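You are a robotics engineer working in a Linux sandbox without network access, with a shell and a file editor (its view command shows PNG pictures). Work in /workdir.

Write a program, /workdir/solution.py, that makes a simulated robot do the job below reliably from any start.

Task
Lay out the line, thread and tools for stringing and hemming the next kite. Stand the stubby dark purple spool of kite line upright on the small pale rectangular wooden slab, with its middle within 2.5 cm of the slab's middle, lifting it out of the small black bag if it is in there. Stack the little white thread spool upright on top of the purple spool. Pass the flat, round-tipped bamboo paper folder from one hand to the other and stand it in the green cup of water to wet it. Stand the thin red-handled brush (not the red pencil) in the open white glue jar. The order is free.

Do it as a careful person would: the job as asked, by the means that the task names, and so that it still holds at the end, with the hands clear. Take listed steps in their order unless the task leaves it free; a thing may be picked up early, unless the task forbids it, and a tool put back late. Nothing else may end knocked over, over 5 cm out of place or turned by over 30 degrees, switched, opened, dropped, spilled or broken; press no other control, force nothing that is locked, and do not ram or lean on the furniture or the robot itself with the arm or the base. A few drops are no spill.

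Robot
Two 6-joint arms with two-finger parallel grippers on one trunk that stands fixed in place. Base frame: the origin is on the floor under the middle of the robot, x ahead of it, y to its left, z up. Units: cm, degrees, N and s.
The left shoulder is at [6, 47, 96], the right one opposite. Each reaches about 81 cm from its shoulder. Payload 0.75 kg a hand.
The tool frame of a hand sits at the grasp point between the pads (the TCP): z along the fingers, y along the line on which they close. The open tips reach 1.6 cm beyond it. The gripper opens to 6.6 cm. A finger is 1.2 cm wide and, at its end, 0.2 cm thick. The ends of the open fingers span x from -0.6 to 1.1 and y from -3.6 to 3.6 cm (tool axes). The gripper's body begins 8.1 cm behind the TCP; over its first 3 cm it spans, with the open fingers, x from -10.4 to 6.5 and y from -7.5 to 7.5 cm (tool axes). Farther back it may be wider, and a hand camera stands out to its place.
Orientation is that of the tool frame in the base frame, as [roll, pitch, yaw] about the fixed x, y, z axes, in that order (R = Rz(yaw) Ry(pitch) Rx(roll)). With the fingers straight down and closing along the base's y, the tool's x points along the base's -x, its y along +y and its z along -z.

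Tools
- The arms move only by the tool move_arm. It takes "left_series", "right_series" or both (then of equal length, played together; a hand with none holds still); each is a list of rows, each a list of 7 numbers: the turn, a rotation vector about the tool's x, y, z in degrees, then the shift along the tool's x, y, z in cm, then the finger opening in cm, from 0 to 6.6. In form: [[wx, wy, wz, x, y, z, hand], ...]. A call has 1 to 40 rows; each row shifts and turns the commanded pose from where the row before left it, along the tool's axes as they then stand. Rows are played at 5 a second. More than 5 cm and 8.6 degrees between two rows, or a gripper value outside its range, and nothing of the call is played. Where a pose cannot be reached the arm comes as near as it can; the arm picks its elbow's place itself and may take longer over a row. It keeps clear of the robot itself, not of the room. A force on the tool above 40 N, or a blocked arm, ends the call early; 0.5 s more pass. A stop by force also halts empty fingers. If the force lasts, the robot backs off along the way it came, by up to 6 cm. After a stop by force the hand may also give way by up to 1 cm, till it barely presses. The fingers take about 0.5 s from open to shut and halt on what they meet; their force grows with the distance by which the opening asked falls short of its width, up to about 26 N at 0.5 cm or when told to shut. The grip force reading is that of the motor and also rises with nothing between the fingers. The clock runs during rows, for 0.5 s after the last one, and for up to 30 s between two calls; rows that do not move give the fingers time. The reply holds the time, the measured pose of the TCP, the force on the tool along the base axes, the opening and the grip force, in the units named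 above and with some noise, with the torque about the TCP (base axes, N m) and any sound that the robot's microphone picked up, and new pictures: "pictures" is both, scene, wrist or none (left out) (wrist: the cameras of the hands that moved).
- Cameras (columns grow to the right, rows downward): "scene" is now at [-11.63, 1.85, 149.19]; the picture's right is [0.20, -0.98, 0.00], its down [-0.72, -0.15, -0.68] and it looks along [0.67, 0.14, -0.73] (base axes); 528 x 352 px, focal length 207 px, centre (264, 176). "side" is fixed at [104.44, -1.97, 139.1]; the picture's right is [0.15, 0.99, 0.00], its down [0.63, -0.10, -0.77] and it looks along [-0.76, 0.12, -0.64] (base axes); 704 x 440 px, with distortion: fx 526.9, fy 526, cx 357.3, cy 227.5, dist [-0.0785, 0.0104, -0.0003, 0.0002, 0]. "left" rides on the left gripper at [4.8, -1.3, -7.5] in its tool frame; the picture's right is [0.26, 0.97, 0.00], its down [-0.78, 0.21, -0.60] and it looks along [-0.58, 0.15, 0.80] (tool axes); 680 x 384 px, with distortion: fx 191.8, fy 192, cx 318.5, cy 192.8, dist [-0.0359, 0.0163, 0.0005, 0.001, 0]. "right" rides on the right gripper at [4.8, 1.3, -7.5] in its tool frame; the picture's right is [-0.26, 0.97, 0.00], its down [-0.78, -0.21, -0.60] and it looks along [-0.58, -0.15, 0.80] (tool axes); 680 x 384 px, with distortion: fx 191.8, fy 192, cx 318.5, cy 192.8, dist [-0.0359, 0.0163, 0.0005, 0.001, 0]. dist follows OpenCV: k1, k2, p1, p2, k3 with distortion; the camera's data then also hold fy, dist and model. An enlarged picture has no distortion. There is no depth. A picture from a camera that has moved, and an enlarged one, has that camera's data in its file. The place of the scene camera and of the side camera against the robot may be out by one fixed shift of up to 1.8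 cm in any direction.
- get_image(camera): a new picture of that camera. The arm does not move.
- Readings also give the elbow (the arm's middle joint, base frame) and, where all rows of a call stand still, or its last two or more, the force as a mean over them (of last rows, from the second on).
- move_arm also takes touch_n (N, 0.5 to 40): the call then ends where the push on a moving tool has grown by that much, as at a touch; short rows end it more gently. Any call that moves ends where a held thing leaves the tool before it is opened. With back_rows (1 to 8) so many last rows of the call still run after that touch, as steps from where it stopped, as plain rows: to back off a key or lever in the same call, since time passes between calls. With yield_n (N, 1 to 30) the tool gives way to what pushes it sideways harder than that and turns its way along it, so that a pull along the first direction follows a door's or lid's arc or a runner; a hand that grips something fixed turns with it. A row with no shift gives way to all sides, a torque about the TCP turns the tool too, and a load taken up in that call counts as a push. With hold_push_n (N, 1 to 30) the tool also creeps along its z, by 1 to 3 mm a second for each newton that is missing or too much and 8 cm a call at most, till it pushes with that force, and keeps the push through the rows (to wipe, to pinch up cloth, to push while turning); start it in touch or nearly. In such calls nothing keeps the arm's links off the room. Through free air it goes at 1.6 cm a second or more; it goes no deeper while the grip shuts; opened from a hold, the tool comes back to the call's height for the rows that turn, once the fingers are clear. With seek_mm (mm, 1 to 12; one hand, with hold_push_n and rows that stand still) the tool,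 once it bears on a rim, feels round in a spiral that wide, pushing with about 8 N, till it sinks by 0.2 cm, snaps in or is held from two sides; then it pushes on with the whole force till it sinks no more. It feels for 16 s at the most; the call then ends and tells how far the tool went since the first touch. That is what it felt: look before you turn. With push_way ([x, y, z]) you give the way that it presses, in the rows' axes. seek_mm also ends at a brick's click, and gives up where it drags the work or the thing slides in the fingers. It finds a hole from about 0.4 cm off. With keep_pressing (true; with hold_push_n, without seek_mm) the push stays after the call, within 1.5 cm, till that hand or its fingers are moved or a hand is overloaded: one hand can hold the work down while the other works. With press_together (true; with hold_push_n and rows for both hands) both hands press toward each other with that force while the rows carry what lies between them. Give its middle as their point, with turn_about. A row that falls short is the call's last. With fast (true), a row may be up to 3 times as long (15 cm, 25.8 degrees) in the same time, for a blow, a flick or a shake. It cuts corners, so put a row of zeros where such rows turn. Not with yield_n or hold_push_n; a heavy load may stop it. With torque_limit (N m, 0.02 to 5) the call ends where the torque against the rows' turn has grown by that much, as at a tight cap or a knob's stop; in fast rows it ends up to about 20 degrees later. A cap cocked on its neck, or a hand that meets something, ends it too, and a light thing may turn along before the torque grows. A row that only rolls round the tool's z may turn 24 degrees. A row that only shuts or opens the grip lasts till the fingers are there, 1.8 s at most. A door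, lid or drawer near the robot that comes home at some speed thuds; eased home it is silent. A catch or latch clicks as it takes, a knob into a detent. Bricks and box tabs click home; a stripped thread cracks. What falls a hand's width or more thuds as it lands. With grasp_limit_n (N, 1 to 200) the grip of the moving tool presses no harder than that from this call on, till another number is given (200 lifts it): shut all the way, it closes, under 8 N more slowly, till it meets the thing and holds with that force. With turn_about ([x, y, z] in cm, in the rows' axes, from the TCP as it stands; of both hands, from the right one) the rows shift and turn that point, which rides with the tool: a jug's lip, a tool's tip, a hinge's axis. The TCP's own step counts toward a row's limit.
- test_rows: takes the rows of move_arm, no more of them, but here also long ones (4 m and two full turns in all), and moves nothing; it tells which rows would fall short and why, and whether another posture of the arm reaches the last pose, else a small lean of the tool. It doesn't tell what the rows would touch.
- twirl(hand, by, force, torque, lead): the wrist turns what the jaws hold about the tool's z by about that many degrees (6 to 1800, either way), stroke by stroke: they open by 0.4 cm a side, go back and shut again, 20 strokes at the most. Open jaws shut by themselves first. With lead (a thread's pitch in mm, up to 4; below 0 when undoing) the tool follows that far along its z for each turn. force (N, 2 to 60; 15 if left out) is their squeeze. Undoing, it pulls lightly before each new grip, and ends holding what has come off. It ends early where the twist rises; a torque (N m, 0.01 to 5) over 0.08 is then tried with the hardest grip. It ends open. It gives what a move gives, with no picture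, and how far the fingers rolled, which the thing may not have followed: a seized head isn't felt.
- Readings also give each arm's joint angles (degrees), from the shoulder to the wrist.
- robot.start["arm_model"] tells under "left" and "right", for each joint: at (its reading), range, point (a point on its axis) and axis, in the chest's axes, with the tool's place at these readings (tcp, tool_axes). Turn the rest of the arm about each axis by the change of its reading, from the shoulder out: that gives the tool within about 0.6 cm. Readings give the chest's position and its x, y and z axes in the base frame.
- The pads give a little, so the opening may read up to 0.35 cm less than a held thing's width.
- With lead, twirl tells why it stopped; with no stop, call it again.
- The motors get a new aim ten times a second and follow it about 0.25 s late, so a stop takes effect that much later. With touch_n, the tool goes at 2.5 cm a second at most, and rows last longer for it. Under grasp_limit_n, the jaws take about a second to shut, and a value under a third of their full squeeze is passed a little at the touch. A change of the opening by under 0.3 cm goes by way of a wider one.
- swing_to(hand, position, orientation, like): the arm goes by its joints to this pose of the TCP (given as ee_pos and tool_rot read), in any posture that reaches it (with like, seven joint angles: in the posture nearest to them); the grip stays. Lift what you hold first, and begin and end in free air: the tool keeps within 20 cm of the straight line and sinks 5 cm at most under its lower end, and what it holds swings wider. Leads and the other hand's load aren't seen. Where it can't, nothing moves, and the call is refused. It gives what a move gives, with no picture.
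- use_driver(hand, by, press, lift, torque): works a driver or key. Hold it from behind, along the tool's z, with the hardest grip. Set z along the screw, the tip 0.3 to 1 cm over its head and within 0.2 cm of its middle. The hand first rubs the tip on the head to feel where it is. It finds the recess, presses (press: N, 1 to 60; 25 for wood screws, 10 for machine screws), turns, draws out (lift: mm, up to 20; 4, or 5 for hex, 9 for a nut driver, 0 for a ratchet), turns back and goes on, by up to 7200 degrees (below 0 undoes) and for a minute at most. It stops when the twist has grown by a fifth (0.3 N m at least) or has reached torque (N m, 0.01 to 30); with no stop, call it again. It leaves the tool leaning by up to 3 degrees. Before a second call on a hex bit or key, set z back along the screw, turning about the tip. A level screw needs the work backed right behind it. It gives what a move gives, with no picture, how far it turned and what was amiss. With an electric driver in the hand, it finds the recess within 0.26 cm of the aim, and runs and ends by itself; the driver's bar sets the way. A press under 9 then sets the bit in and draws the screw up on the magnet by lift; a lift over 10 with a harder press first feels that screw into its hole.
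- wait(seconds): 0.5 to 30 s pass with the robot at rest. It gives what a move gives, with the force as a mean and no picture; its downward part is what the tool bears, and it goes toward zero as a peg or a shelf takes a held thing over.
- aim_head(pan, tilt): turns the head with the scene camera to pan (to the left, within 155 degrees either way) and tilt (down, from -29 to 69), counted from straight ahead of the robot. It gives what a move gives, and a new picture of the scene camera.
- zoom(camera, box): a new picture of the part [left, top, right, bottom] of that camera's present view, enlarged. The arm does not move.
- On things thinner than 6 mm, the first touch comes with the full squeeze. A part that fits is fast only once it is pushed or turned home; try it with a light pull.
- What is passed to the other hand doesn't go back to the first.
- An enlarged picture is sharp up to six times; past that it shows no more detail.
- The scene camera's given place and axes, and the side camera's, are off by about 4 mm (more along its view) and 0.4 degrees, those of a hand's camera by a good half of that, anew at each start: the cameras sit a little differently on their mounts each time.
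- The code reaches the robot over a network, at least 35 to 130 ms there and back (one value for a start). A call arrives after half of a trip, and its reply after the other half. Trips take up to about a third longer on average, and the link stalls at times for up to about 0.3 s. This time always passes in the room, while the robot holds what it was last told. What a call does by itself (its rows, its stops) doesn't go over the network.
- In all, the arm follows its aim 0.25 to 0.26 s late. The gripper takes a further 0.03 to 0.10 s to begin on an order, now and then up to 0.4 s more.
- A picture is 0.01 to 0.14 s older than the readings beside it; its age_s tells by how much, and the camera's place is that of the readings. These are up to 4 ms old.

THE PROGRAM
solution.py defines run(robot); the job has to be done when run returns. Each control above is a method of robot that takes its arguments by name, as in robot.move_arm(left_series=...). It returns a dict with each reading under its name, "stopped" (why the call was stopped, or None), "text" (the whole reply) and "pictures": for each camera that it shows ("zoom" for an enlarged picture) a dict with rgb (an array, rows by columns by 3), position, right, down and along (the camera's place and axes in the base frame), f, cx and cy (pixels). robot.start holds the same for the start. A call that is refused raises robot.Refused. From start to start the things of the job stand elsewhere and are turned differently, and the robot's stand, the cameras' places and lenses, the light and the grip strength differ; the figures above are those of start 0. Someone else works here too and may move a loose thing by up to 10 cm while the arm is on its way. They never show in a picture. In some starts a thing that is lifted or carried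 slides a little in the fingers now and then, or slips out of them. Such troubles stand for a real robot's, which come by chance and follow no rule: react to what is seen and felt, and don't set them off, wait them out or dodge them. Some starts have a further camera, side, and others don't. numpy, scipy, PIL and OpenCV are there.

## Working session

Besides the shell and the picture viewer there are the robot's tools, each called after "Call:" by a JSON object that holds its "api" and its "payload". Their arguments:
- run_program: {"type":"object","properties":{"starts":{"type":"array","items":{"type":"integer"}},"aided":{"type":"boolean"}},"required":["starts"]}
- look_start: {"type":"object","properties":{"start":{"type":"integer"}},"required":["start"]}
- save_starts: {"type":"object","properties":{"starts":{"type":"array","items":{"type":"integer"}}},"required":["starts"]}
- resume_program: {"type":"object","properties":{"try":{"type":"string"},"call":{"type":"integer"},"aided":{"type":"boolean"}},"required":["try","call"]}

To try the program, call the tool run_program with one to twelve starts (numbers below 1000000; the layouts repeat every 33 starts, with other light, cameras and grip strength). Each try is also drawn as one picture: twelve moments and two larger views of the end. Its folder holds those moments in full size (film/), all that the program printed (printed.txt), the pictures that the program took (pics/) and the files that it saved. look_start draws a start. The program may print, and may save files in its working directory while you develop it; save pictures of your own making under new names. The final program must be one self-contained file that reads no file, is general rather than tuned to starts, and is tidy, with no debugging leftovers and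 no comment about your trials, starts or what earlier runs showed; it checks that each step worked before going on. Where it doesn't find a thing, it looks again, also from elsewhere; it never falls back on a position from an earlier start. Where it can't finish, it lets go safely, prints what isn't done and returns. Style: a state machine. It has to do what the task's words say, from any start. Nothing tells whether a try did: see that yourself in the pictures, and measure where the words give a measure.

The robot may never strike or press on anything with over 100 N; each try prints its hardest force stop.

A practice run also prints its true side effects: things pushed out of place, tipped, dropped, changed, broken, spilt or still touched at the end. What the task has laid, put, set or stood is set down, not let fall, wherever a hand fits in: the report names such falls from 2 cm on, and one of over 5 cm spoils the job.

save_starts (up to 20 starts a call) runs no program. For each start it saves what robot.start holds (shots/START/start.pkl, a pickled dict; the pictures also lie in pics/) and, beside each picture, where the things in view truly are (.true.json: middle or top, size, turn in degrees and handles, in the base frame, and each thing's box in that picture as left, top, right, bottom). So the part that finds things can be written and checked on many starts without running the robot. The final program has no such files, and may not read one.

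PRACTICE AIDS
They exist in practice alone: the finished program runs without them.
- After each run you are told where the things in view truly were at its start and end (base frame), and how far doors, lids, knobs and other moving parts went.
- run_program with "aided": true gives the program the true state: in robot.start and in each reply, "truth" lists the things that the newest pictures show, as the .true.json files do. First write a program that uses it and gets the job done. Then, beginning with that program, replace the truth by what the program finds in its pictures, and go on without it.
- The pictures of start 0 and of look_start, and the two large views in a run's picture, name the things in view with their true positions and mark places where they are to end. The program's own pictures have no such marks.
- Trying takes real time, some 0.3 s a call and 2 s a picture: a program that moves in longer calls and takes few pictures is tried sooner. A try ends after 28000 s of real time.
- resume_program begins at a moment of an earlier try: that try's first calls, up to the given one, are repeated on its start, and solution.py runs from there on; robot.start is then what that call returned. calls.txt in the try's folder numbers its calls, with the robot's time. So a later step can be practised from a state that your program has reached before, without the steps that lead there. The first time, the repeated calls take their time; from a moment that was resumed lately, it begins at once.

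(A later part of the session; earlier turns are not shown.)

Call:
{"api": "run_program", "payload": {"starts": [418,419,420,421,422,423,424,425,426,427,428], "aided": false}}

```text
start 418: the program ran to its end; ended at 224 s after 151 calls; force stops 0; side effects: none; picture: runs/031_start418/film.png
truly, at the start (base frame, cm): line spool middle [48.7, -22.7, 73.8], turned -147.0 degrees; dye sample board middle [41.0, -7.0, 72.2], turned 0.0 degrees; thread spool middle [30.0, -13.3, 73.9], turned -69.0 degrees; bamboo paper folder middle [29.0, -25.3, 72.1], turned -128.0 degrees; rinse cup middle [42.4, 24.3, 76.1], turned -97.0 degrees; glue brush middle [33.6, 3.3, 72.1], turned 179.0 degrees; glue jar middle [49.6, 9.6, 76.4], turned 104.0 degrees; small open bag middle [55.6, -22.8, 73.4]; paper offcut middle [53.5, -15.8, 72.0], its own corners [[49.9, -14.4, 71.8], [51.0, -17.0, 71.8], [54.4, -17.3, 72.1], [56.8, -14.5, 71.8]], 100% lying open; paper offcut middle [57.3, -13.5, 72.0], its own corners [[55.2, -12.7, 71.9], [55.7, -13.7, 71.9], [59.5, -14.9, 71.8], [58.1, -12.8, 71.8]], 100% lying open; paper offcut middle [54.0, -8.7, 72.0], its own corners [[51.8, -4.8, 71.8], [52.8, -10.0, 72.2], [55.7, -13.0, 71.8], [54.9, -2.6, 71.8]], 100% lying open
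truly, at the end (base frame, cm): line spool middle [41.0, -7.0, 74.7], turned 54.0 degrees; dye sample board middle [41.0, -7.0, 72.2], turned 0.0 degrees; thread spool middle [41.1, -7.1, 78.8], turned -144.0 degrees; bamboo paper folder middle [43.0, 25.8, 79.3], turned -116.0 degrees; rinse cup middle [42.4, 24.3, 76.1], turned -97.0 degrees; glue brush middle [49.1, 7.8, 80.6], turned 77.0 degrees; glue jar middle [49.6, 9.6, 76.4], turned 104.0 degrees; small open bag middle [55.6, -22.8, 73.4]; paper offcut middle [53.5, -15.8, 72.0], its own corners [[49.9, -14.4, 71.8], [51.0, -17.0, 71.8], [54.4, -17.3, 72.1], [56.8, -14.5, 71.8]], 100% lying open; paper offcut middle [57.3, -13.5, 72.0], its own corners [[55.2, -12.7, 71.9], [55.7, -13.7, 71.9], [59.5, -14.9, 71.8], [58.1, -12.8, 71.8]], 100% lying open; paper offcut middle [59.7, -11.4, 72.0], its own corners [[59.2, -8.9, 71.8], [58.3, -13.0, 71.8], [60.8, -12.3, 72.0], [60.9, -10.3, 71.8]], 100% lying open; paper offcut middle [54.0, -8.7, 72.0], its own corners [[51.8, -4.8, 71.8], [52.8, -10.0, 72.2], [55.7, -13.0, 71.8], [54.9, -2.6, 71.8]], 100% lying open; paper strip middle [73.3, -30.0, 72.0], its own corners [[64.8, -28.2, 72.0], [65.1, -30.7, 72.0], [82.0, -31.1, 72.0], [81.3, -29.0, 72.0]], 100% lying open
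All done.

start 419: the program ran to its end; ended at 228 s after 154 calls; force stops 0; side effects: none; picture: runs/031_start419/film.png
truly, at the start (base frame, cm): line spool middle [54.6, -19.3, 73.8], turned 145.0 degrees; dye sample board middle [34.3, -4.8, 72.2], turned 85.0 degrees; thread spool middle [24.9, 4.9, 73.9], turned 130.0 degrees; bamboo paper folder middle [26.4, -21.2, 72.1], turned 25.0 degrees; rinse cup middle [30.4, 33.2, 76.1], turned -68.0 degrees; glue brush middle [35.8, 11.7, 72.1], turned -10.0 degrees; glue jar middle [32.8, 20.9, 76.4], turned -179.0 degrees; paper offcut middle [55.2, 3.0, 71.9], its own corners [[53.2, 4.3, 72.3], [53.5, 0.6, 71.9], [56.7, -0.5, 71.8], [56.8, 5.4, 71.8]], 100% lying open; paper offcut middle [52.2, -0.3, 71.9], its own corners [[50.0, 2.7, 71.8], [46.9, 0.4, 71.8], [55.8, -3.6, 71.8], [55.5, -0.3, 71.8]], 100% lying open; paper scrap middle [71.3, 18.3, 72.1], its own corners [[70.0, 18.7, 72.0], [71.5, 17.0, 72.0], [72.4, 17.6, 72.0], [71.2, 19.7, 72.0]], 100% lying open; paper offcut middle [48.5, -10.8, 72.0], its own corners [[44.9, -9.4, 71.8], [46.0, -12.0, 71.8], [49.4, -12.3, 72.1], [51.8, -9.5, 71.8]], 100% lying open; paper offcut middle [49.0, -3.7, 72.0], its own corners [[46.8, 0.2, 71.8], [47.8, -5.0, 72.2], [50.7, -8.0, 71.8], [49.9, 2.4, 71.8]], 100% lying open; paper offcut middle [52.3, -8.5, 72.0], its own corners [[50.2, -7.7, 71.9], [50.7, -8.7, 71.9], [54.5, -10.0, 71.8], [53.1, -7.8, 71.8]], 100% lying open; small open bag middle [53.0, -18.9, 73.4]; paper offcut middle [54.7, -6.4, 72.0], its own corners [[54.2, -3.9, 71.8], [53.3, -8.0, 71.8], [55.8, -7.3, 72.0], [55.9, -5.3, 71.8]], 100% lying open
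truly, at the end (base frame, cm): line spool middle [34.2, -4.8, 74.7], turned -166.0 degrees; dye sample board middle [34.3, -4.8, 72.2], turned 85.0 degrees; thread spool middle [34.1, -4.7, 78.8], turned -35.0 degrees; bamboo paper folder middle [31.8, 32.4, 79.3], turned 145.0 degrees; rinse cup middle [30.4, 33.2, 76.1], turned -68.0 degrees; glue brush middle [33.1, 18.9, 80.7], turned 105.0 degrees; glue jar middle [32.8, 20.8, 76.4], turned -179.0 degrees; small open bag middle [53.0, -18.9, 73.4]; paper offcut middle [48.5, -10.8, 72.0], its own corners [[44.9, -9.4, 71.8], [46.0, -12.0, 71.8], [49.4, -12.3, 72.1], [51.8, -9.5, 71.8]], 100% lying open; paper strip middle [68.3, -25.0, 72.0], its own corners [[59.8, -23.2, 72.0], [60.1, -25.7, 72.0], [77.0, -26.1, 72.0], [76.3, -24.0, 72.0]], 100% lying open; paper offcut middle [52.3, -8.5, 72.0], its own corners [[50.2, -7.7, 71.9], [50.7, -8.7, 71.9], [54.5, -10.0, 71.8], [53.1, -7.8, 71.8]], 100% lying open
All done.

start 420: the program ran to its end; ended at 242 s after 153 calls; force stops 0; side effects: none; picture: runs/031_start420/film.png
truly, at the start (base frame, cm): line spool middle [53.1, -26.6, 73.8], turned 78.0 degrees; dye sample board middle [34.6, -12.3, 72.2], turned -105.0 degrees; thread spool middle [32.3, 0.1, 73.9], turned -167.0 degrees; bamboo paper folder middle [25.5, -33.9, 72.1], turned -6.0 degrees; rinse cup middle [25.5, 21.0, 76.1], turned 159.0 degrees; glue brush middle [39.4, 10.9, 72.1], turned -93.0 degrees; glue jar middle [50.2, 7.3, 76.4], turned 43.0 degrees; small open bag middle [54.4, -28.8, 74.0]; paper offcut middle [48.5, -20.8, 72.0], its own corners [[44.9, -19.4, 71.8], [46.0, -22.0, 71.8], [49.4, -22.3, 72.1], [51.8, -19.5, 71.8]], 100%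 lying open; paper offcut middle [52.3, -18.5, 72.0], its own corners [[50.2, -17.7, 71.9], [50.7, -18.7, 71.9], [54.5, -19.9, 71.8], [53.1, -17.8, 71.8]], 100% lying open; paper offcut middle [49.0, -13.7, 72.0], its own corners [[46.8, -9.8, 71.8], [47.8, -15.0, 72.2], [50.7, -18.0, 71.8], [49.9, -7.6, 71.8]], 100% lying open; paper offcut middle [54.7, -16.4, 72.0], its own corners [[54.2, -13.9, 71.8], [53.3, -18.0, 71.8], [55.8, -17.3, 72.0], [55.9, -15.3, 71.8]], 100% lying open; paper offcut middle [52.2, -10.3, 71.9], its own corners [[50.0, -7.3, 71.8], [46.9, -9.5, 71.8], [55.8, -13.6, 71.8], [55.5, -10.3, 71.8]], 100% lying open; paper offcut middle [55.2, -7.0, 71.9], its own corners [[53.2, -5.7, 72.3], [53.5, -9.4, 71.9], [56.7, -10.5, 71.8], [56.8, -4.5, 71.8]], 100% lying open; paper strip middle [68.3, -35.0, 72.0], its own corners [[59.8, -33.2, 72.0], [60.1, -35.7, 72.0], [77.0, -36.1, 72.0], [76.3, -34.0, 72.0]], 100% lying open
truly, at the end (base frame, cm): line spool middle [34.8, -12.0, 74.7], turned -24.0 degrees; dye sample board middle [34.6, -12.3, 72.2], turned -105.0 degrees; thread spool middle [34.9, -12.0, 78.8], turned -157.0 degrees; bamboo paper folder middle [27.2, 20.5, 78.6], turned 163.0 degrees; rinse cup middle [25.5, 21.0, 76.1], turned 159.0 degrees; glue brush middle [49.6, 5.5, 80.6], turned 74.0 degrees; glue jar middle [50.2, 7.3, 76.4], turned 43.0 degrees; small open bag middle [54.4, -29.4, 73.5]; paper offcut middle [48.5, -20.8, 72.0], its own corners [[44.9, -19.4, 71.8], [46.0, -22.0, 71.8], [49.4, -22.3, 72.1], [51.8, -19.5, 71.8]], 100% lying open; paper offcut middle [52.3, -18.5, 72.0], its own corners [[50.2, -17.7, 71.9], [50.7, -18.7, 71.9], [54.5, -19.9, 71.8], [53.1, -17.8, 71.8]], 100% lying open; paper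 offcut middle [54.7, -16.4, 72.0], its own corners [[54.2, -13.9, 71.8], [53.3, -18.0, 71.8], [55.8, -17.3, 72.0], [55.9, -15.3, 71.8]], 100% lying open; paper offcut middle [49.0, -13.7, 72.0], its own corners [[46.8, -9.8, 71.8], [47.8, -15.0, 72.2], [50.7, -18.0, 71.8], [49.9, -7.6, 71.8]], 100% lying open; paper strip middle [68.3, -35.0, 72.0], its own corners [[59.8, -33.2, 72.0], [60.1, -35.7, 72.0], [77.0, -36.1, 72.0], [76.3, -34.0, 72.0]], 100% lying open; paper offcut middle [52.2, -10.3, 71.9], its own corners [[50.0, -7.3, 71.8], [46.9, -9.5, 71.8], [55.8, -13.6, 71.8], [55.5, -10.3, 71.8]], 100% lying open; paper offcut middle [55.2, -7.0, 71.9], its own corners [[53.2, -5.7, 72.3], [53.5, -9.4, 71.9], [56.7, -10.5, 71.8], [56.8, -4.5, 71.8]], 100% lying open
All done.

start 421: the program ran to its end; ended at 263 s after 188 calls; force stops 0; side effects: none; picture: runs/031_start421/film.png
truly, at the start (base frame, cm): line spool middle [52.1, -29.1, 73.8], turned -119.0 degrees; dye sample board middle [38.4, -3.7, 72.2], turned -178.0 degrees; thread spool middle [26.1, -7.0, 73.9], turned -82.0 degrees; bamboo paper folder middle [28.0, -21.0, 72.1], turned -93.0 degrees; rinse cup middle [32.7, 32.2, 76.1], turned 26.0 degrees; glue brush middle [27.4, 10.6, 72.1], turned -67.0 degrees; glue jar middle [55.3, 25.3, 76.4], turned -158.0 degrees; paper offcut middle [53.5, -15.8, 72.0], its own corners [[49.9, -14.4, 71.8], [51.0, -17.0, 71.8], [54.4, -17.3, 72.1], [56.8, -14.5, 71.8]], 100% lying open; paper offcut middle [54.0, -8.7, 72.0], its own corners [[51.8, -4.8, 71.8], [52.8, -10.0, 72.2], [55.7, -13.0, 71.8], [54.9, -2.6, 71.8]], 100% lying open; small open bag middle [55.8, -23.1, 73.7]; paper offcut middle [57.3,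 -13.5, 72.0], its own corners [[55.2, -12.7, 71.9], [55.7, -13.7, 71.9], [59.5, -15.0, 71.8], [58.1, -12.8, 71.8]], 100% lying open; paper offcut middle [57.2, -5.3, 71.9], its own corners [[55.0, -2.3, 71.8], [51.9, -4.6, 71.8], [60.8, -8.6, 71.8], [60.5, -5.3, 71.8]], 100% lying open; paper offcut middle [59.7, -11.4, 72.0], its own corners [[59.2, -8.9, 71.8], [58.3, -13.0, 71.8], [60.8, -12.3, 72.0], [60.9, -10.3, 71.8]], 100% lying open; paper offcut middle [60.2, -2.0, 71.9], its own corners [[58.2, -0.7, 72.3], [58.5, -4.4, 71.9], [61.7, -5.5, 71.8], [61.8, 0.4, 71.8]], 100% lying open
truly, at the end (base frame, cm): line spool middle [38.0, -3.9, 74.7], turned -132.0 degrees; dye sample board middle [38.4, -3.7, 72.2], turned -178.0 degrees; thread spool middle [38.2, -3.9, 78.8], turned -157.0 degrees; bamboo paper folder middle [33.8, 30.9, 79.3], turned 131.0 degrees; rinse cup middle [32.7, 32.2, 76.1], turned 26.0 degrees; glue brush middle [55.6, 23.9, 79.9], turned 95.0 degrees; glue jar middle [55.3, 25.3, 76.4], turned -158.0 degrees; small open bag middle [57.4, -23.4, 73.4]; paper offcut middle [53.4, -15.6, 72.0], its own corners [[49.9, -14.1, 71.8], [50.9, -16.7, 71.8], [54.2, -17.2, 72.1], [56.7, -14.5, 71.8]], 100% lying open; paper offcut middle [57.3, -13.5, 72.0], its own corners [[55.2, -12.7, 71.9], [55.7, -13.7, 71.9], [59.5, -15.0, 71.8], [58.1, -12.8, 71.8]], 100% lying open; paper strip middle [73.3, -30.0, 72.0], its own corners [[64.8, -28.2, 72.0], [65.1, -30.7, 72.0], [82.0, -31.1, 72.0], [81.3, -29.0, 72.0]], 100% lying open; paper offcut middle [59.7, -11.4, 72.0], its own corners [[59.2, -8.9, 71.8], [58.3, -13.0, 71.8], [60.8, -12.3, 72.0], [60.9, -10.3, 71.8]], 100% lying open; paper offcut middle [54.0, -8.7, 72.0], its own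 corners [[51.8, -4.8, 71.8], [52.8, -10.0, 72.2], [55.7, -13.0, 71.8], [54.9, -2.6, 71.8]], 100% lying open
All done.

start 422: the program ran to its end; ended at 217 s after 151 calls; force stops 0; side effects: none; picture: runs/031_start422/film.png
truly, at the start (base frame, cm): line spool middle [55.0, -20.5, 73.8], turned -22.0 degrees; dye sample board middle [41.0, -2.0, 72.2], turned 0.0 degrees; thread spool middle [29.2, -4.6, 73.9], turned 109.0 degrees; bamboo paper folder middle [33.2, -16.1, 72.1], turned 164.0 degrees; rinse cup middle [42.9, 38.5, 76.1], turned 36.0 degrees; glue brush middle [28.3, 12.4, 72.1], turned -60.0 degrees; glue jar middle [46.3, 23.4, 76.4], turned -46.0 degrees; paper offcut middle [54.0, -3.7, 72.0], its own corners [[51.8, 0.2, 71.8], [52.8, -5.0, 72.2], [55.7, -8.0, 71.8], [54.9, 2.4, 71.8]], 100% lying open; paper offcut middle [57.2, -0.3, 71.9], its own corners [[55.0, 2.7, 71.8], [51.9, 0.4, 71.8], [60.8, -3.6, 71.8], [60.5, -0.3, 71.8]], 100% lying open
truly, at the end (base frame, cm): line spool middle [41.0, -2.2, 74.7], turned -3.0 degrees; dye sample board middle [41.0, -2.0, 72.2], turned 0.0 degrees; thread spool middle [41.2, -2.2, 78.8], turned 143.0 degrees; bamboo paper folder middle [43.9, 40.0, 78.6], turned -122.0 degrees; rinse cup middle [42.9, 38.5, 76.1], turned 36.0 degrees; glue brush middle [45.5, 22.2, 79.9], turned 58.0 degrees; glue jar middle [46.3, 23.4, 76.4], turned -46.0 degrees; small open bag middle [55.5, -17.8, 73.4]; paper offcut middle [53.5, -10.8, 72.0], its own corners [[49.9, -9.4, 71.8], [51.0, -12.0, 71.8], [54.4, -12.3, 72.1], [56.8, -9.5, 71.8]], 100% lying open; paper offcut middle [57.3, -8.5, 72.0], its own corners [[55.2, -7.7, 71.9], [55.7, -8.7, 71.9],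 [59.5, -10.0, 71.8], [58.1, -7.8, 71.8]], 100% lying open; paper strip middle [73.3, -25.0, 72.0], its own corners [[64.8, -23.2, 72.0], [65.1, -25.7, 72.0], [82.0, -26.1, 72.0], [81.3, -24.0, 72.0]], 100% lying open; paper offcut middle [59.7, -6.4, 72.0], its own corners [[59.2, -3.9, 71.8], [58.3, -8.0, 71.8], [60.8, -7.3, 72.0], [60.9, -5.3, 71.8]], 100% lying open; paper offcut middle [54.0, -3.7, 72.0], its own corners [[51.8, 0.2, 71.8], [52.8, -5.0, 72.2], [55.7, -8.0, 71.8], [54.9, 2.4, 71.8]], 100% lying open
All done.

start 423: the program ran to its end; ended at 207 s after 150 calls; force stops 0; side effects: none; picture: runs/031_start423/film.png
truly, at the start (base frame, cm): line spool middle [57.3, -21.2, 73.8], turned -45.0 degrees; dye sample board middle [41.2, -4.8, 72.2], turned 154.0 degrees; thread spool middle [28.4, -11.8, 73.9], turned 17.0 degrees; bamboo paper folder middle [30.8, -24.8, 72.1], turned 42.0 degrees; rinse cup middle [41.5, 16.1, 76.1], turned -164.0 degrees; glue brush middle [35.2, 9.0, 72.1], turned 0.0 degrees; glue jar middle [51.7, 26.2, 76.4], turned -98.0 degrees; paper offcut middle [53.5, -15.8, 72.0], its own corners [[49.9, -14.4, 71.8], [51.0, -17.0, 71.8], [54.4, -17.3, 72.1], [56.8, -14.5, 71.8]], 100% lying open; small open bag middle [55.5, -22.8, 73.4]; paper offcut middle [54.0, -8.7, 72.0], its own corners [[51.8, -4.8, 71.8], [52.8, -10.0, 72.2], [55.7, -13.0, 71.8], [54.9, -2.6, 71.8]], 100% lying open; paper offcut middle [57.3, -13.5, 72.0], its own corners [[55.2, -12.7, 71.9], [55.7, -13.7, 71.9], [59.5, -15.0, 71.8], [58.1, -12.8, 71.8]], 100% lying open
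truly, at the end (base frame, cm): line spool middle [41.1, -4.9, 74.7], turned -25.0 degrees; dye sample board middle [41.2, -4.8, 72.2], turned 154.0 degrees; thread spool middle [41.0, -5.0, 78.8], turned -67.0 degrees; bamboo paper folder middle [41.3, 17.8, 79.3], turned -84.0 degrees; rinse cup middle [41.5, 16.1, 76.1], turned -164.0 degrees; glue brush middle [51.8, 24.3, 80.6], turned 101.0 degrees; glue jar middle [51.7, 26.2, 76.4], turned -98.0 degrees; small open bag middle [55.5, -22.8, 73.4]; paper offcut middle [53.5, -15.8, 72.0], its own corners [[49.9, -14.4, 71.8], [51.0, -17.0, 71.8], [54.4, -17.3, 72.1], [56.8, -14.5, 71.8]], 100% lying open; paper offcut middle [57.3, -13.5, 72.0], its own corners [[55.2, -12.7, 71.9], [55.7, -13.7, 71.9], [59.5, -15.0, 71.8], [58.1, -12.8, 71.8]], 100% lying open; paper offcut middle [54.0, -8.7, 72.0], its own corners [[51.8, -4.8, 71.8], [52.8, -10.0, 72.2], [55.7, -13.0, 71.8], [54.9, -2.6, 71.8]], 100% lying open; paper offcut middle [59.7, -11.4, 72.0], its own corners [[59.2, -8.9, 71.8], [58.3, -13.0, 71.8], [60.8, -12.3, 72.0], [60.9, -10.3, 71.8]], 100% lying open; paper strip middle [73.3, -30.0, 72.0], its own corners [[64.8, -28.2, 72.0], [65.1, -30.7, 72.0], [82.0, -31.1, 72.0], [81.3, -29.0, 72.0]], 100% lying open
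All done.

start 424: the program ran to its end; ended at 234 s after 159 calls; force stops 0; side effects: none; picture: runs/031_start424/film.png
truly, at the start (base frame, cm): line spool middle [46.5, -22.7, 73.8], turned 180.0 degrees; dye sample board middle [27.2, -8.5, 72.2], turned 40.0 degrees; thread spool middle [25.9, 4.9, 73.9], turned 51.0 degrees; bamboo paper folder middle [36.2, -24.6, 72.1], turned -32.0 degrees; rinse cup middle [30.9, 32.3, 76.1], turned 46.0 degrees; glue brush middle [28.1, 12.2, 72.1], turned 163.0 degrees; glue jar middle [46.9, 6.1, 76.4], turned 11.0 degrees; small open bag middle [47.1, -23.2, 73.4]; paper offcut middle [48.5, -15.8, 72.0], its own corners [[44.9, -14.4, 71.8], [46.0, -17.0, 71.8], [49.4, -17.3, 72.1], [51.8, -14.5, 71.8]], 100% lying open; paper offcut middle [49.0, -8.7, 72.0], its own corners [[46.8, -4.8, 71.8], [47.8, -10.0, 72.2], [50.7, -13.0, 71.8], [49.9, -2.6, 71.8]], 100% lying open; paper offcut middle [52.3, -13.5, 72.0], its own corners [[50.2, -12.7, 71.9], [50.7, -13.7, 71.9], [54.5, -15.0, 71.8], [53.1, -12.8, 71.8]], 100% lying open; paper offcut middle [52.2, -5.3, 71.9], its own corners [[50.0, -2.3, 71.8], [46.9, -4.6, 71.8], [55.8, -8.6, 71.8], [55.5, -5.3, 71.8]], 100% lying open
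truly, at the end (base frame, cm): line spool middle [27.1, -8.5, 74.7], turned 177.0 degrees; dye sample board middle [27.2, -8.5, 72.2], turned 40.0 degrees; thread spool middle [27.2, -8.4, 78.8], turned 81.0 degrees; bamboo paper folder middle [32.0, 31.1, 79.3], turned 129.0 degrees; rinse cup middle [30.9, 32.3, 76.1], turned 46.0 degrees; glue brush middle [46.2, 4.4, 80.6], turned 67.0 degrees; glue jar middle [46.9, 6.1, 76.4], turned 11.0 degrees; small open bag middle [47.1, -23.2, 73.4]; paper offcut middle [48.5, -15.8, 72.0], its own corners [[44.9, -14.4, 71.8], [46.0, -17.0, 71.8], [49.4, -17.3, 72.1], [51.8, -14.5, 71.8]], 100% lying open; paper offcut middle [52.3, -13.5, 72.0], its own corners [[50.2, -12.7, 71.9], [50.7, -13.7, 71.9], [54.5, -15.0, 71.8], [53.1, -12.8, 71.8]], 100% lying open; paper strip middle [68.3, -30.0, 72.0], its own corners [[59.8, -28.2, 72.0], [60.1, -30.7, 72.0], [77.0, -31.1, 72.0], [76.3, -29.0, 72.0]], 100% lying open; paper offcut middle [54.7, -11.4, 72.0], its own corners [[54.2, -8.9, 71.8], [53.3, -13.0, 71.8], [55.8, -12.3, 72.0], [55.9, -10.3, 71.8]], 100% lying open; paper offcut middle [49.0, -8.7, 72.0], its own corners [[46.8, -4.8, 71.8], [47.8, -10.0, 72.2], [50.7, -13.0, 71.8], [49.9, -2.6, 71.8]], 100% lying open; paper offcut middle [52.2, -5.3, 71.9], its own corners [[50.0, -2.3, 71.8], [46.9, -4.6, 71.8], [55.8, -8.6, 71.8], [55.5, -5.3, 71.8]], 100% lying open
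All done.

start 425: the program ran to its end; ended at 211 s after 151 calls; force stops 0; side effects: none; picture: runs/031_start425/film.png
truly, at the start (base frame, cm): line spool middle [48.6, -19.8, 73.8], turned -155.0 degrees; dye sample board middle [36.0, -2.0, 72.2], turned 0.0 degrees; thread spool middle [25.9, -1.8, 73.9], turned 148.0 degrees; bamboo paper folder middle [31.3, -16.4, 72.1], turned -145.0 degrees; rinse cup middle [24.1, 35.7, 76.1], turned 56.0 degrees; glue brush middle [32.1, 12.2, 72.1], turned -26.0 degrees; glue jar middle [49.5, 10.4, 76.4], turned -103.0 degrees; paper offcut middle [49.0, -3.7, 72.0], its own corners [[46.8, 0.2, 71.8], [47.8, -5.0, 72.2], [50.7, -8.0, 71.8], [49.9, 2.4, 71.8]], 100% lying open; small open bag middle [50.4, -18.0, 73.4]; paper offcut middle [48.5, -10.8, 72.0], its own corners [[44.9, -9.4, 71.8], [46.0, -12.0, 71.8], [49.4, -12.3, 72.1], [51.8, -9.5, 71.8]], 100% lying open; paper offcut middle [52.2, -0.3, 71.9], its own corners [[50.0, 2.7, 71.8], [46.9, 0.5, 71.8], [55.8, -3.6, 71.8], [55.5, -0.3, 71.8]], 100% lying open; paper offcut middle [55.2, 3.0, 71.9], its own corners [[53.2, 4.3, 72.3], [53.5, 0.6, 71.9], [56.7, -0.5, 71.8], [56.8, 5.5, 71.8]], 100% lying open; paper offcut middle [52.3, -8.5, 72.0], its own corners [[50.2, -7.7, 71.9], [50.7, -8.7, 71.9], [54.5, -9.9, 71.8], [53.1, -7.8, 71.8]], 100% lying open; paper offcut middle [54.7, -6.4, 72.0], its own corners [[54.2, -3.9, 71.8], [53.3, -8.0, 71.8], [55.8, -7.3, 72.0], [55.9, -5.3, 71.8]], 100% lying open
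truly, at the end (base frame, cm): line spool middle [35.9, -1.9, 74.7], turned -117.0 degrees; dye sample board middle [36.0, -2.0, 72.2], turned 0.0 degrees; thread spool middle [35.9, -2.1, 78.8], turned 60.0 degrees; bamboo paper folder middle [25.7, 34.8, 78.6], turned 157.0 degrees; rinse cup middle [24.1, 35.7, 76.1], turned 56.0 degrees; glue brush middle [48.6, 8.7, 80.7], turned 64.0 degrees; glue jar middle [49.5, 10.4, 76.4], turned -103.0 degrees; small open bag middle [50.4, -18.1, 73.4]; paper offcut middle [48.5, -10.8, 72.0], its own corners [[44.9, -9.4, 71.8], [46.0, -12.0, 71.8], [49.4, -12.3, 72.1], [51.8, -9.5, 71.8]], 100% lying open; paper strip middle [68.3, -25.0, 72.0], its own corners [[59.8, -23.2, 72.0], [60.1, -25.7, 72.0], [77.0, -26.1, 72.0], [76.3, -24.0, 72.0]], 100% lying open; paper offcut middle [52.3, -8.5, 72.0], its own corners [[50.2, -7.7, 71.9], [50.7, -8.7, 71.9], [54.5, -9.9, 71.8], [53.1, -7.8, 71.8]], 100% lying open; paper offcut middle [54.7, -6.4, 72.0], its own corners [[54.2, -3.9, 71.8], [53.3, -8.0, 71.8], [55.8, -7.3, 72.0], [55.9, -5.3, 71.8]], 100% lying open; paper offcut middle [49.0, -3.7, 72.0], its own corners [[46.8, 0.2, 71.8], [47.8, -5.0, 72.2], [50.7, -8.0, 71.8], [49.9, 2.4, 71.8]], 100% lying open
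All done.

start 426: the program ran to its end; ended at 235 s after 157 calls; force stops 0; side effects: none; picture: runs/031_start426/film.png
truly, at the start (base frame, cm): line spool middle [57.4, -18.2, 73.8], turned -19.0 degrees; dye sample board middle [42.2, 0.7, 72.2], turned -168.0 degrees; thread spool middle [30.3, -3.7, 73.9], turned -124.0 degrees; bamboo paper folder middle [35.8, -19.7, 72.1], turned 160.0 degrees; rinse cup middle [44.3, 32.7, 76.1], turned 93.0 degrees; glue brush middle [29.8, 24.0, 72.1], turned 62.0 degrees; glue jar middle [45.7, 16.7, 76.4], turned 20.0 degrees; paper offcut middle [53.5, -10.8, 72.0], its own corners [[49.9, -9.4, 71.8], [51.0, -12.0, 71.8], [54.4, -12.3, 72.1], [56.8, -9.5, 71.8]], 100% lying open; small open bag middle [57.6, -17.4, 73.4]; paper offcut middle [54.0, -3.7, 72.0], its own corners [[51.8, 0.2, 71.8], [52.8, -5.0, 72.2], [55.7, -8.0, 71.8], [54.9, 2.4, 71.8]], 100% lying open; paper offcut middle [57.3, -8.5, 72.0], its own corners [[55.2, -7.7, 71.9], [55.7, -8.7, 71.9], [59.5, -10.0, 71.8], [58.1, -7.8, 71.8]], 100% lying open; paper offcut middle [57.2, -0.3, 71.9], its own corners [[55.0, 2.7, 71.8], [51.9, 0.4, 71.8], [60.8, -3.6, 71.8], [60.5, -0.3, 71.8]], 100% lying open; paper offcut middle [60.2, 3.0, 71.9], its own corners [[58.2, 4.3, 72.3], [58.5, 0.6, 71.9], [61.7, -0.5, 71.8], [61.8, 5.4, 71.8]], 100% lying open; paper offcut middle [59.7, -6.4, 72.0], its own corners [[59.2, -3.9, 71.8], [58.3, -8.0, 71.8], [60.8, -7.3, 72.0], [60.9, -5.3, 71.8]], 100% lying open
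truly, at the end (base frame, cm): line spool middle [42.1, 0.3, 74.7], turned 36.0 degrees; dye sample board middle [42.2, 0.7, 72.2], turned -168.0 degrees; thread spool middle [42.0, 0.2, 78.8], turned -157.0 degrees; bamboo paper folder middle [44.8, 34.3, 79.3], turned -111.0 degrees; rinse cup middle [44.3, 32.7, 76.1], turned 93.0 degrees; glue brush middle [44.5, 15.6, 79.9], turned 51.0 degrees; glue jar middle [45.5, 16.5, 76.4], turned 20.0 degrees; small open bag middle [57.6, -17.4, 73.4]; paper offcut middle [53.5, -10.8, 72.0], its own corners [[49.9, -9.4, 71.8], [51.0, -12.0, 71.8], [54.4, -12.3, 72.1], [56.8, -9.5, 71.8]], 100% lying open; paper strip middle [73.3, -25.0, 72.0], its own corners [[64.8, -23.2, 72.0], [65.1, -25.7, 72.0], [82.0, -26.1, 72.0], [81.3, -24.0, 72.0]], 100% lying open; paper offcut middle [57.3, -8.5, 72.0], its own corners [[55.2, -7.7, 71.9], [55.7, -8.7, 71.9], [59.5, -10.0, 71.8], [58.1, -7.8, 71.8]], 100% lying open
All done.

start 427: the program ran to its end; ended at 238 s after 164 calls; force stops 0; side effects: none; picture: runs/031_start427/film.png
truly, at the start (base frame, cm): line spool middle [51.3, -29.9, 73.8], turned 164.0 degrees; dye sample board middle [50.0, -7.9, 72.2], turned -6.0 degrees; thread spool middle [37.0, -5.5, 73.9], turned -123.0 degrees; bamboo paper folder middle [30.9, -22.6, 72.1], turned -104.0 degrees; rinse cup middle [38.2, 17.7, 76.1], turned 170.0 degrees; glue brush middle [39.5, 5.3, 72.1], turned -173.0 degrees; glue jar middle [54.6, 6.6, 76.4], turned 116.0 degrees; paper offcut middle [59.0, -13.7, 72.0], its own corners [[56.8, -9.8, 71.8], [57.8, -15.0, 72.2], [60.7, -18.0, 71.8], [59.9, -7.6, 71.8]], 100% lying open; paper offcut middle [62.2, -10.3, 71.9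], its own corners [[60.0, -7.3, 71.8], [56.9, -9.6, 71.8], [65.8, -13.6, 71.8], [65.5, -10.3, 71.8]], 100% lying open; paper offcut middle [65.2, -7.0, 71.9], its own corners [[63.2, -5.7, 72.3], [63.5, -9.4, 71.9], [66.7, -10.5, 71.8], [66.8, -4.6, 71.8]], 100% lying open
truly, at the end (base frame, cm): line spool middle [49.9, -7.9, 74.7], turned 173.0 degrees; dye sample board middle [50.0, -7.9, 72.2], turned -6.0 degrees; thread spool middle [50.1, -7.8, 78.8], turned -64.0 degrees; bamboo paper folder middle [38.9, 19.5, 79.0], turned -112.0 degrees; rinse cup middle [38.2, 17.7, 76.1], turned 170.0 degrees; glue brush middle [54.7, 4.7, 80.6], turned 96.0 degrees; glue jar middle [54.6, 6.6, 76.4], turned 116.0 degrees; small open bag middle [60.5, -27.8, 73.4]; paper offcut middle [58.5, -20.8, 72.0], its own corners [[54.9, -19.4, 71.8], [56.0, -22.0, 71.8], [59.4, -22.3, 72.1], [61.8, -19.5, 71.8]], 100% lying open; paper offcut middle [62.3, -18.5, 72.0], its own corners [[60.2, -17.7, 71.9], [60.7, -18.7, 71.9], [64.5, -20.0, 71.8], [63.1, -17.8, 71.8]], 100% lying open; paper offcut middle [59.0, -13.7, 72.0], its own corners [[56.8, -9.8, 71.8], [57.8, -15.0, 72.2], [60.7, -18.0, 71.8], [59.9, -7.6, 71.8]], 100% lying open; paper offcut middle [64.7, -16.4, 72.0], its own corners [[64.2, -13.9, 71.8], [63.3, -18.0, 71.8], [65.8, -17.3, 72.0], [65.9, -15.3, 71.8]], 100% lying open; paper offcut middle [62.2, -10.3, 71.9], its own corners [[60.0, -7.3, 71.8], [56.9, -9.6, 71.8], [65.8, -13.6, 71.8], [65.5, -10.3, 71.8]], 100% lying open
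Setback: the left arm fell short: stopped in row 8 (left hand): the held thing left the tool; the commanded pose is now the measured one
All done.

start 428: the program ran to its end; ended at 235 s after 175 calls; force stops 1, the hardest at 40 N; side effects: none; picture: runs/031_start428/film.png
truly, at the start (base frame, cm): line spool middle [57.7, -24.2, 73.8], turned 89.0 degrees; dye sample board middle [40.2, -5.8, 72.2], turned 24.0 degrees; thread spool middle [28.2, -6.7, 73.9], turned 111.0 degrees; bamboo paper folder middle [31.6, -27.7, 72.1], turned -4.0 degrees; rinse cup middle [28.6, 17.5, 76.1], turned 79.0 degrees; glue brush middle [36.2, 17.1, 72.1], turned -92.0 degrees; glue jar middle [52.8, 15.1, 76.4], turned -167.0 degrees; paper offcut middle [53.5, -15.8, 72.0], its own corners [[49.9, -14.4, 71.8], [51.0, -17.0, 71.8], [54.4, -17.3, 72.1], [56.8, -14.5, 71.8]], 100% lying open; paper offcut middle [54.0, -8.7, 72.0], its own corners [[51.8, -4.8, 71.8], [52.8, -10.0, 72.2], [55.7, -13.0, 71.8], [54.9, -2.6, 71.8]], 100% lying open; small open bag middle [55.5, -22.8, 73.4]; paper offcut middle [57.2, -5.3, 71.9], its own corners [[55.0, -2.3, 71.8], [51.9, -4.6, 71.8], [60.8, -8.6, 71.8], [60.5, -5.3, 71.8]], 100% lying open; paper offcut middle [60.2, -2.0, 71.9], its own corners [[58.2, -0.7, 72.3], [58.5, -4.4, 71.9], [61.7, -5.5, 71.8], [61.8, 0.4, 71.8]], 100% lying open; paper offcut middle [57.3, -13.5, 72.0], its own corners [[55.2, -12.7, 71.9], [55.7, -13.7, 71.9], [59.5, -15.0, 71.8], [58.1, -12.8, 71.8]], 100% lying open; paper offcut middle [59.7, -11.4, 72.0], its own corners [[59.2, -8.9, 71.8], [58.3, -13.0, 71.8], [60.8, -12.3, 72.0], [60.9, -10.3, 71.8]], 100% lying open
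truly, at the end (base frame, cm): line spool middle [40.1, -5.9, 74.7], turned 148.0 degrees; dye sample board middle [40.2, -5.8, 72.2], turned 24.0 degrees; thread spool middle [39.8, -5.8, 78.8], turned 23.0 degrees; bamboo paper folder middle [30.1, 18.6, 78.7], turned -144.0 degrees; rinse cup middle [28.6, 17.5, 76.1], turned 79.0 degrees; glue brush middle [52.0, 13.3, 80.7], turned 68.0 degrees; glue jar middle [52.8, 15.1, 76.4], turned -167.0 degrees; small open bag middle [55.5, -22.9, 73.4]; paper offcut middle [53.5, -15.8, 72.0], its own corners [[49.9, -14.4, 71.8], [51.0, -17.0, 71.8], [54.4, -17.3, 72.1], [56.8, -14.5, 71.8]], 100% lying open; paper offcut middle [57.3, -13.5, 72.0], its own corners [[55.2, -12.7, 71.9], [55.7, -13.7, 71.9], [59.5, -15.0, 71.8], [58.1, -12.8, 71.8]], 100% lying open; paper strip middle [73.3, -30.0, 72.0], its own corners [[64.8, -28.2, 72.0], [65.1, -30.7, 72.0], [82.0, -31.1, 72.0], [81.3, -29.0, 72.0]], 100% lying open; paper offcut middle [59.7, -11.4, 72.0], its own corners [[59.2, -8.9, 71.8], [58.3, -13.0, 71.8], [60.8, -12.3, 72.0], [60.9, -10.3, 71.8]], 100% lying open; paper offcut middle [54.0, -8.7, 72.0], its own corners [[51.8, -4.8, 71.8], [52.8, -10.0, 72.2], [55.7, -13.0, 71.8], [54.9, -2.6, 71.8]], 100% lying open
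Setback: the left arm fell short: stopped in row 1 (left hand): the force on the tool passed its limit at 40 N (the readings are from after the stop); the commanded pose is now the measured one
All done.
```

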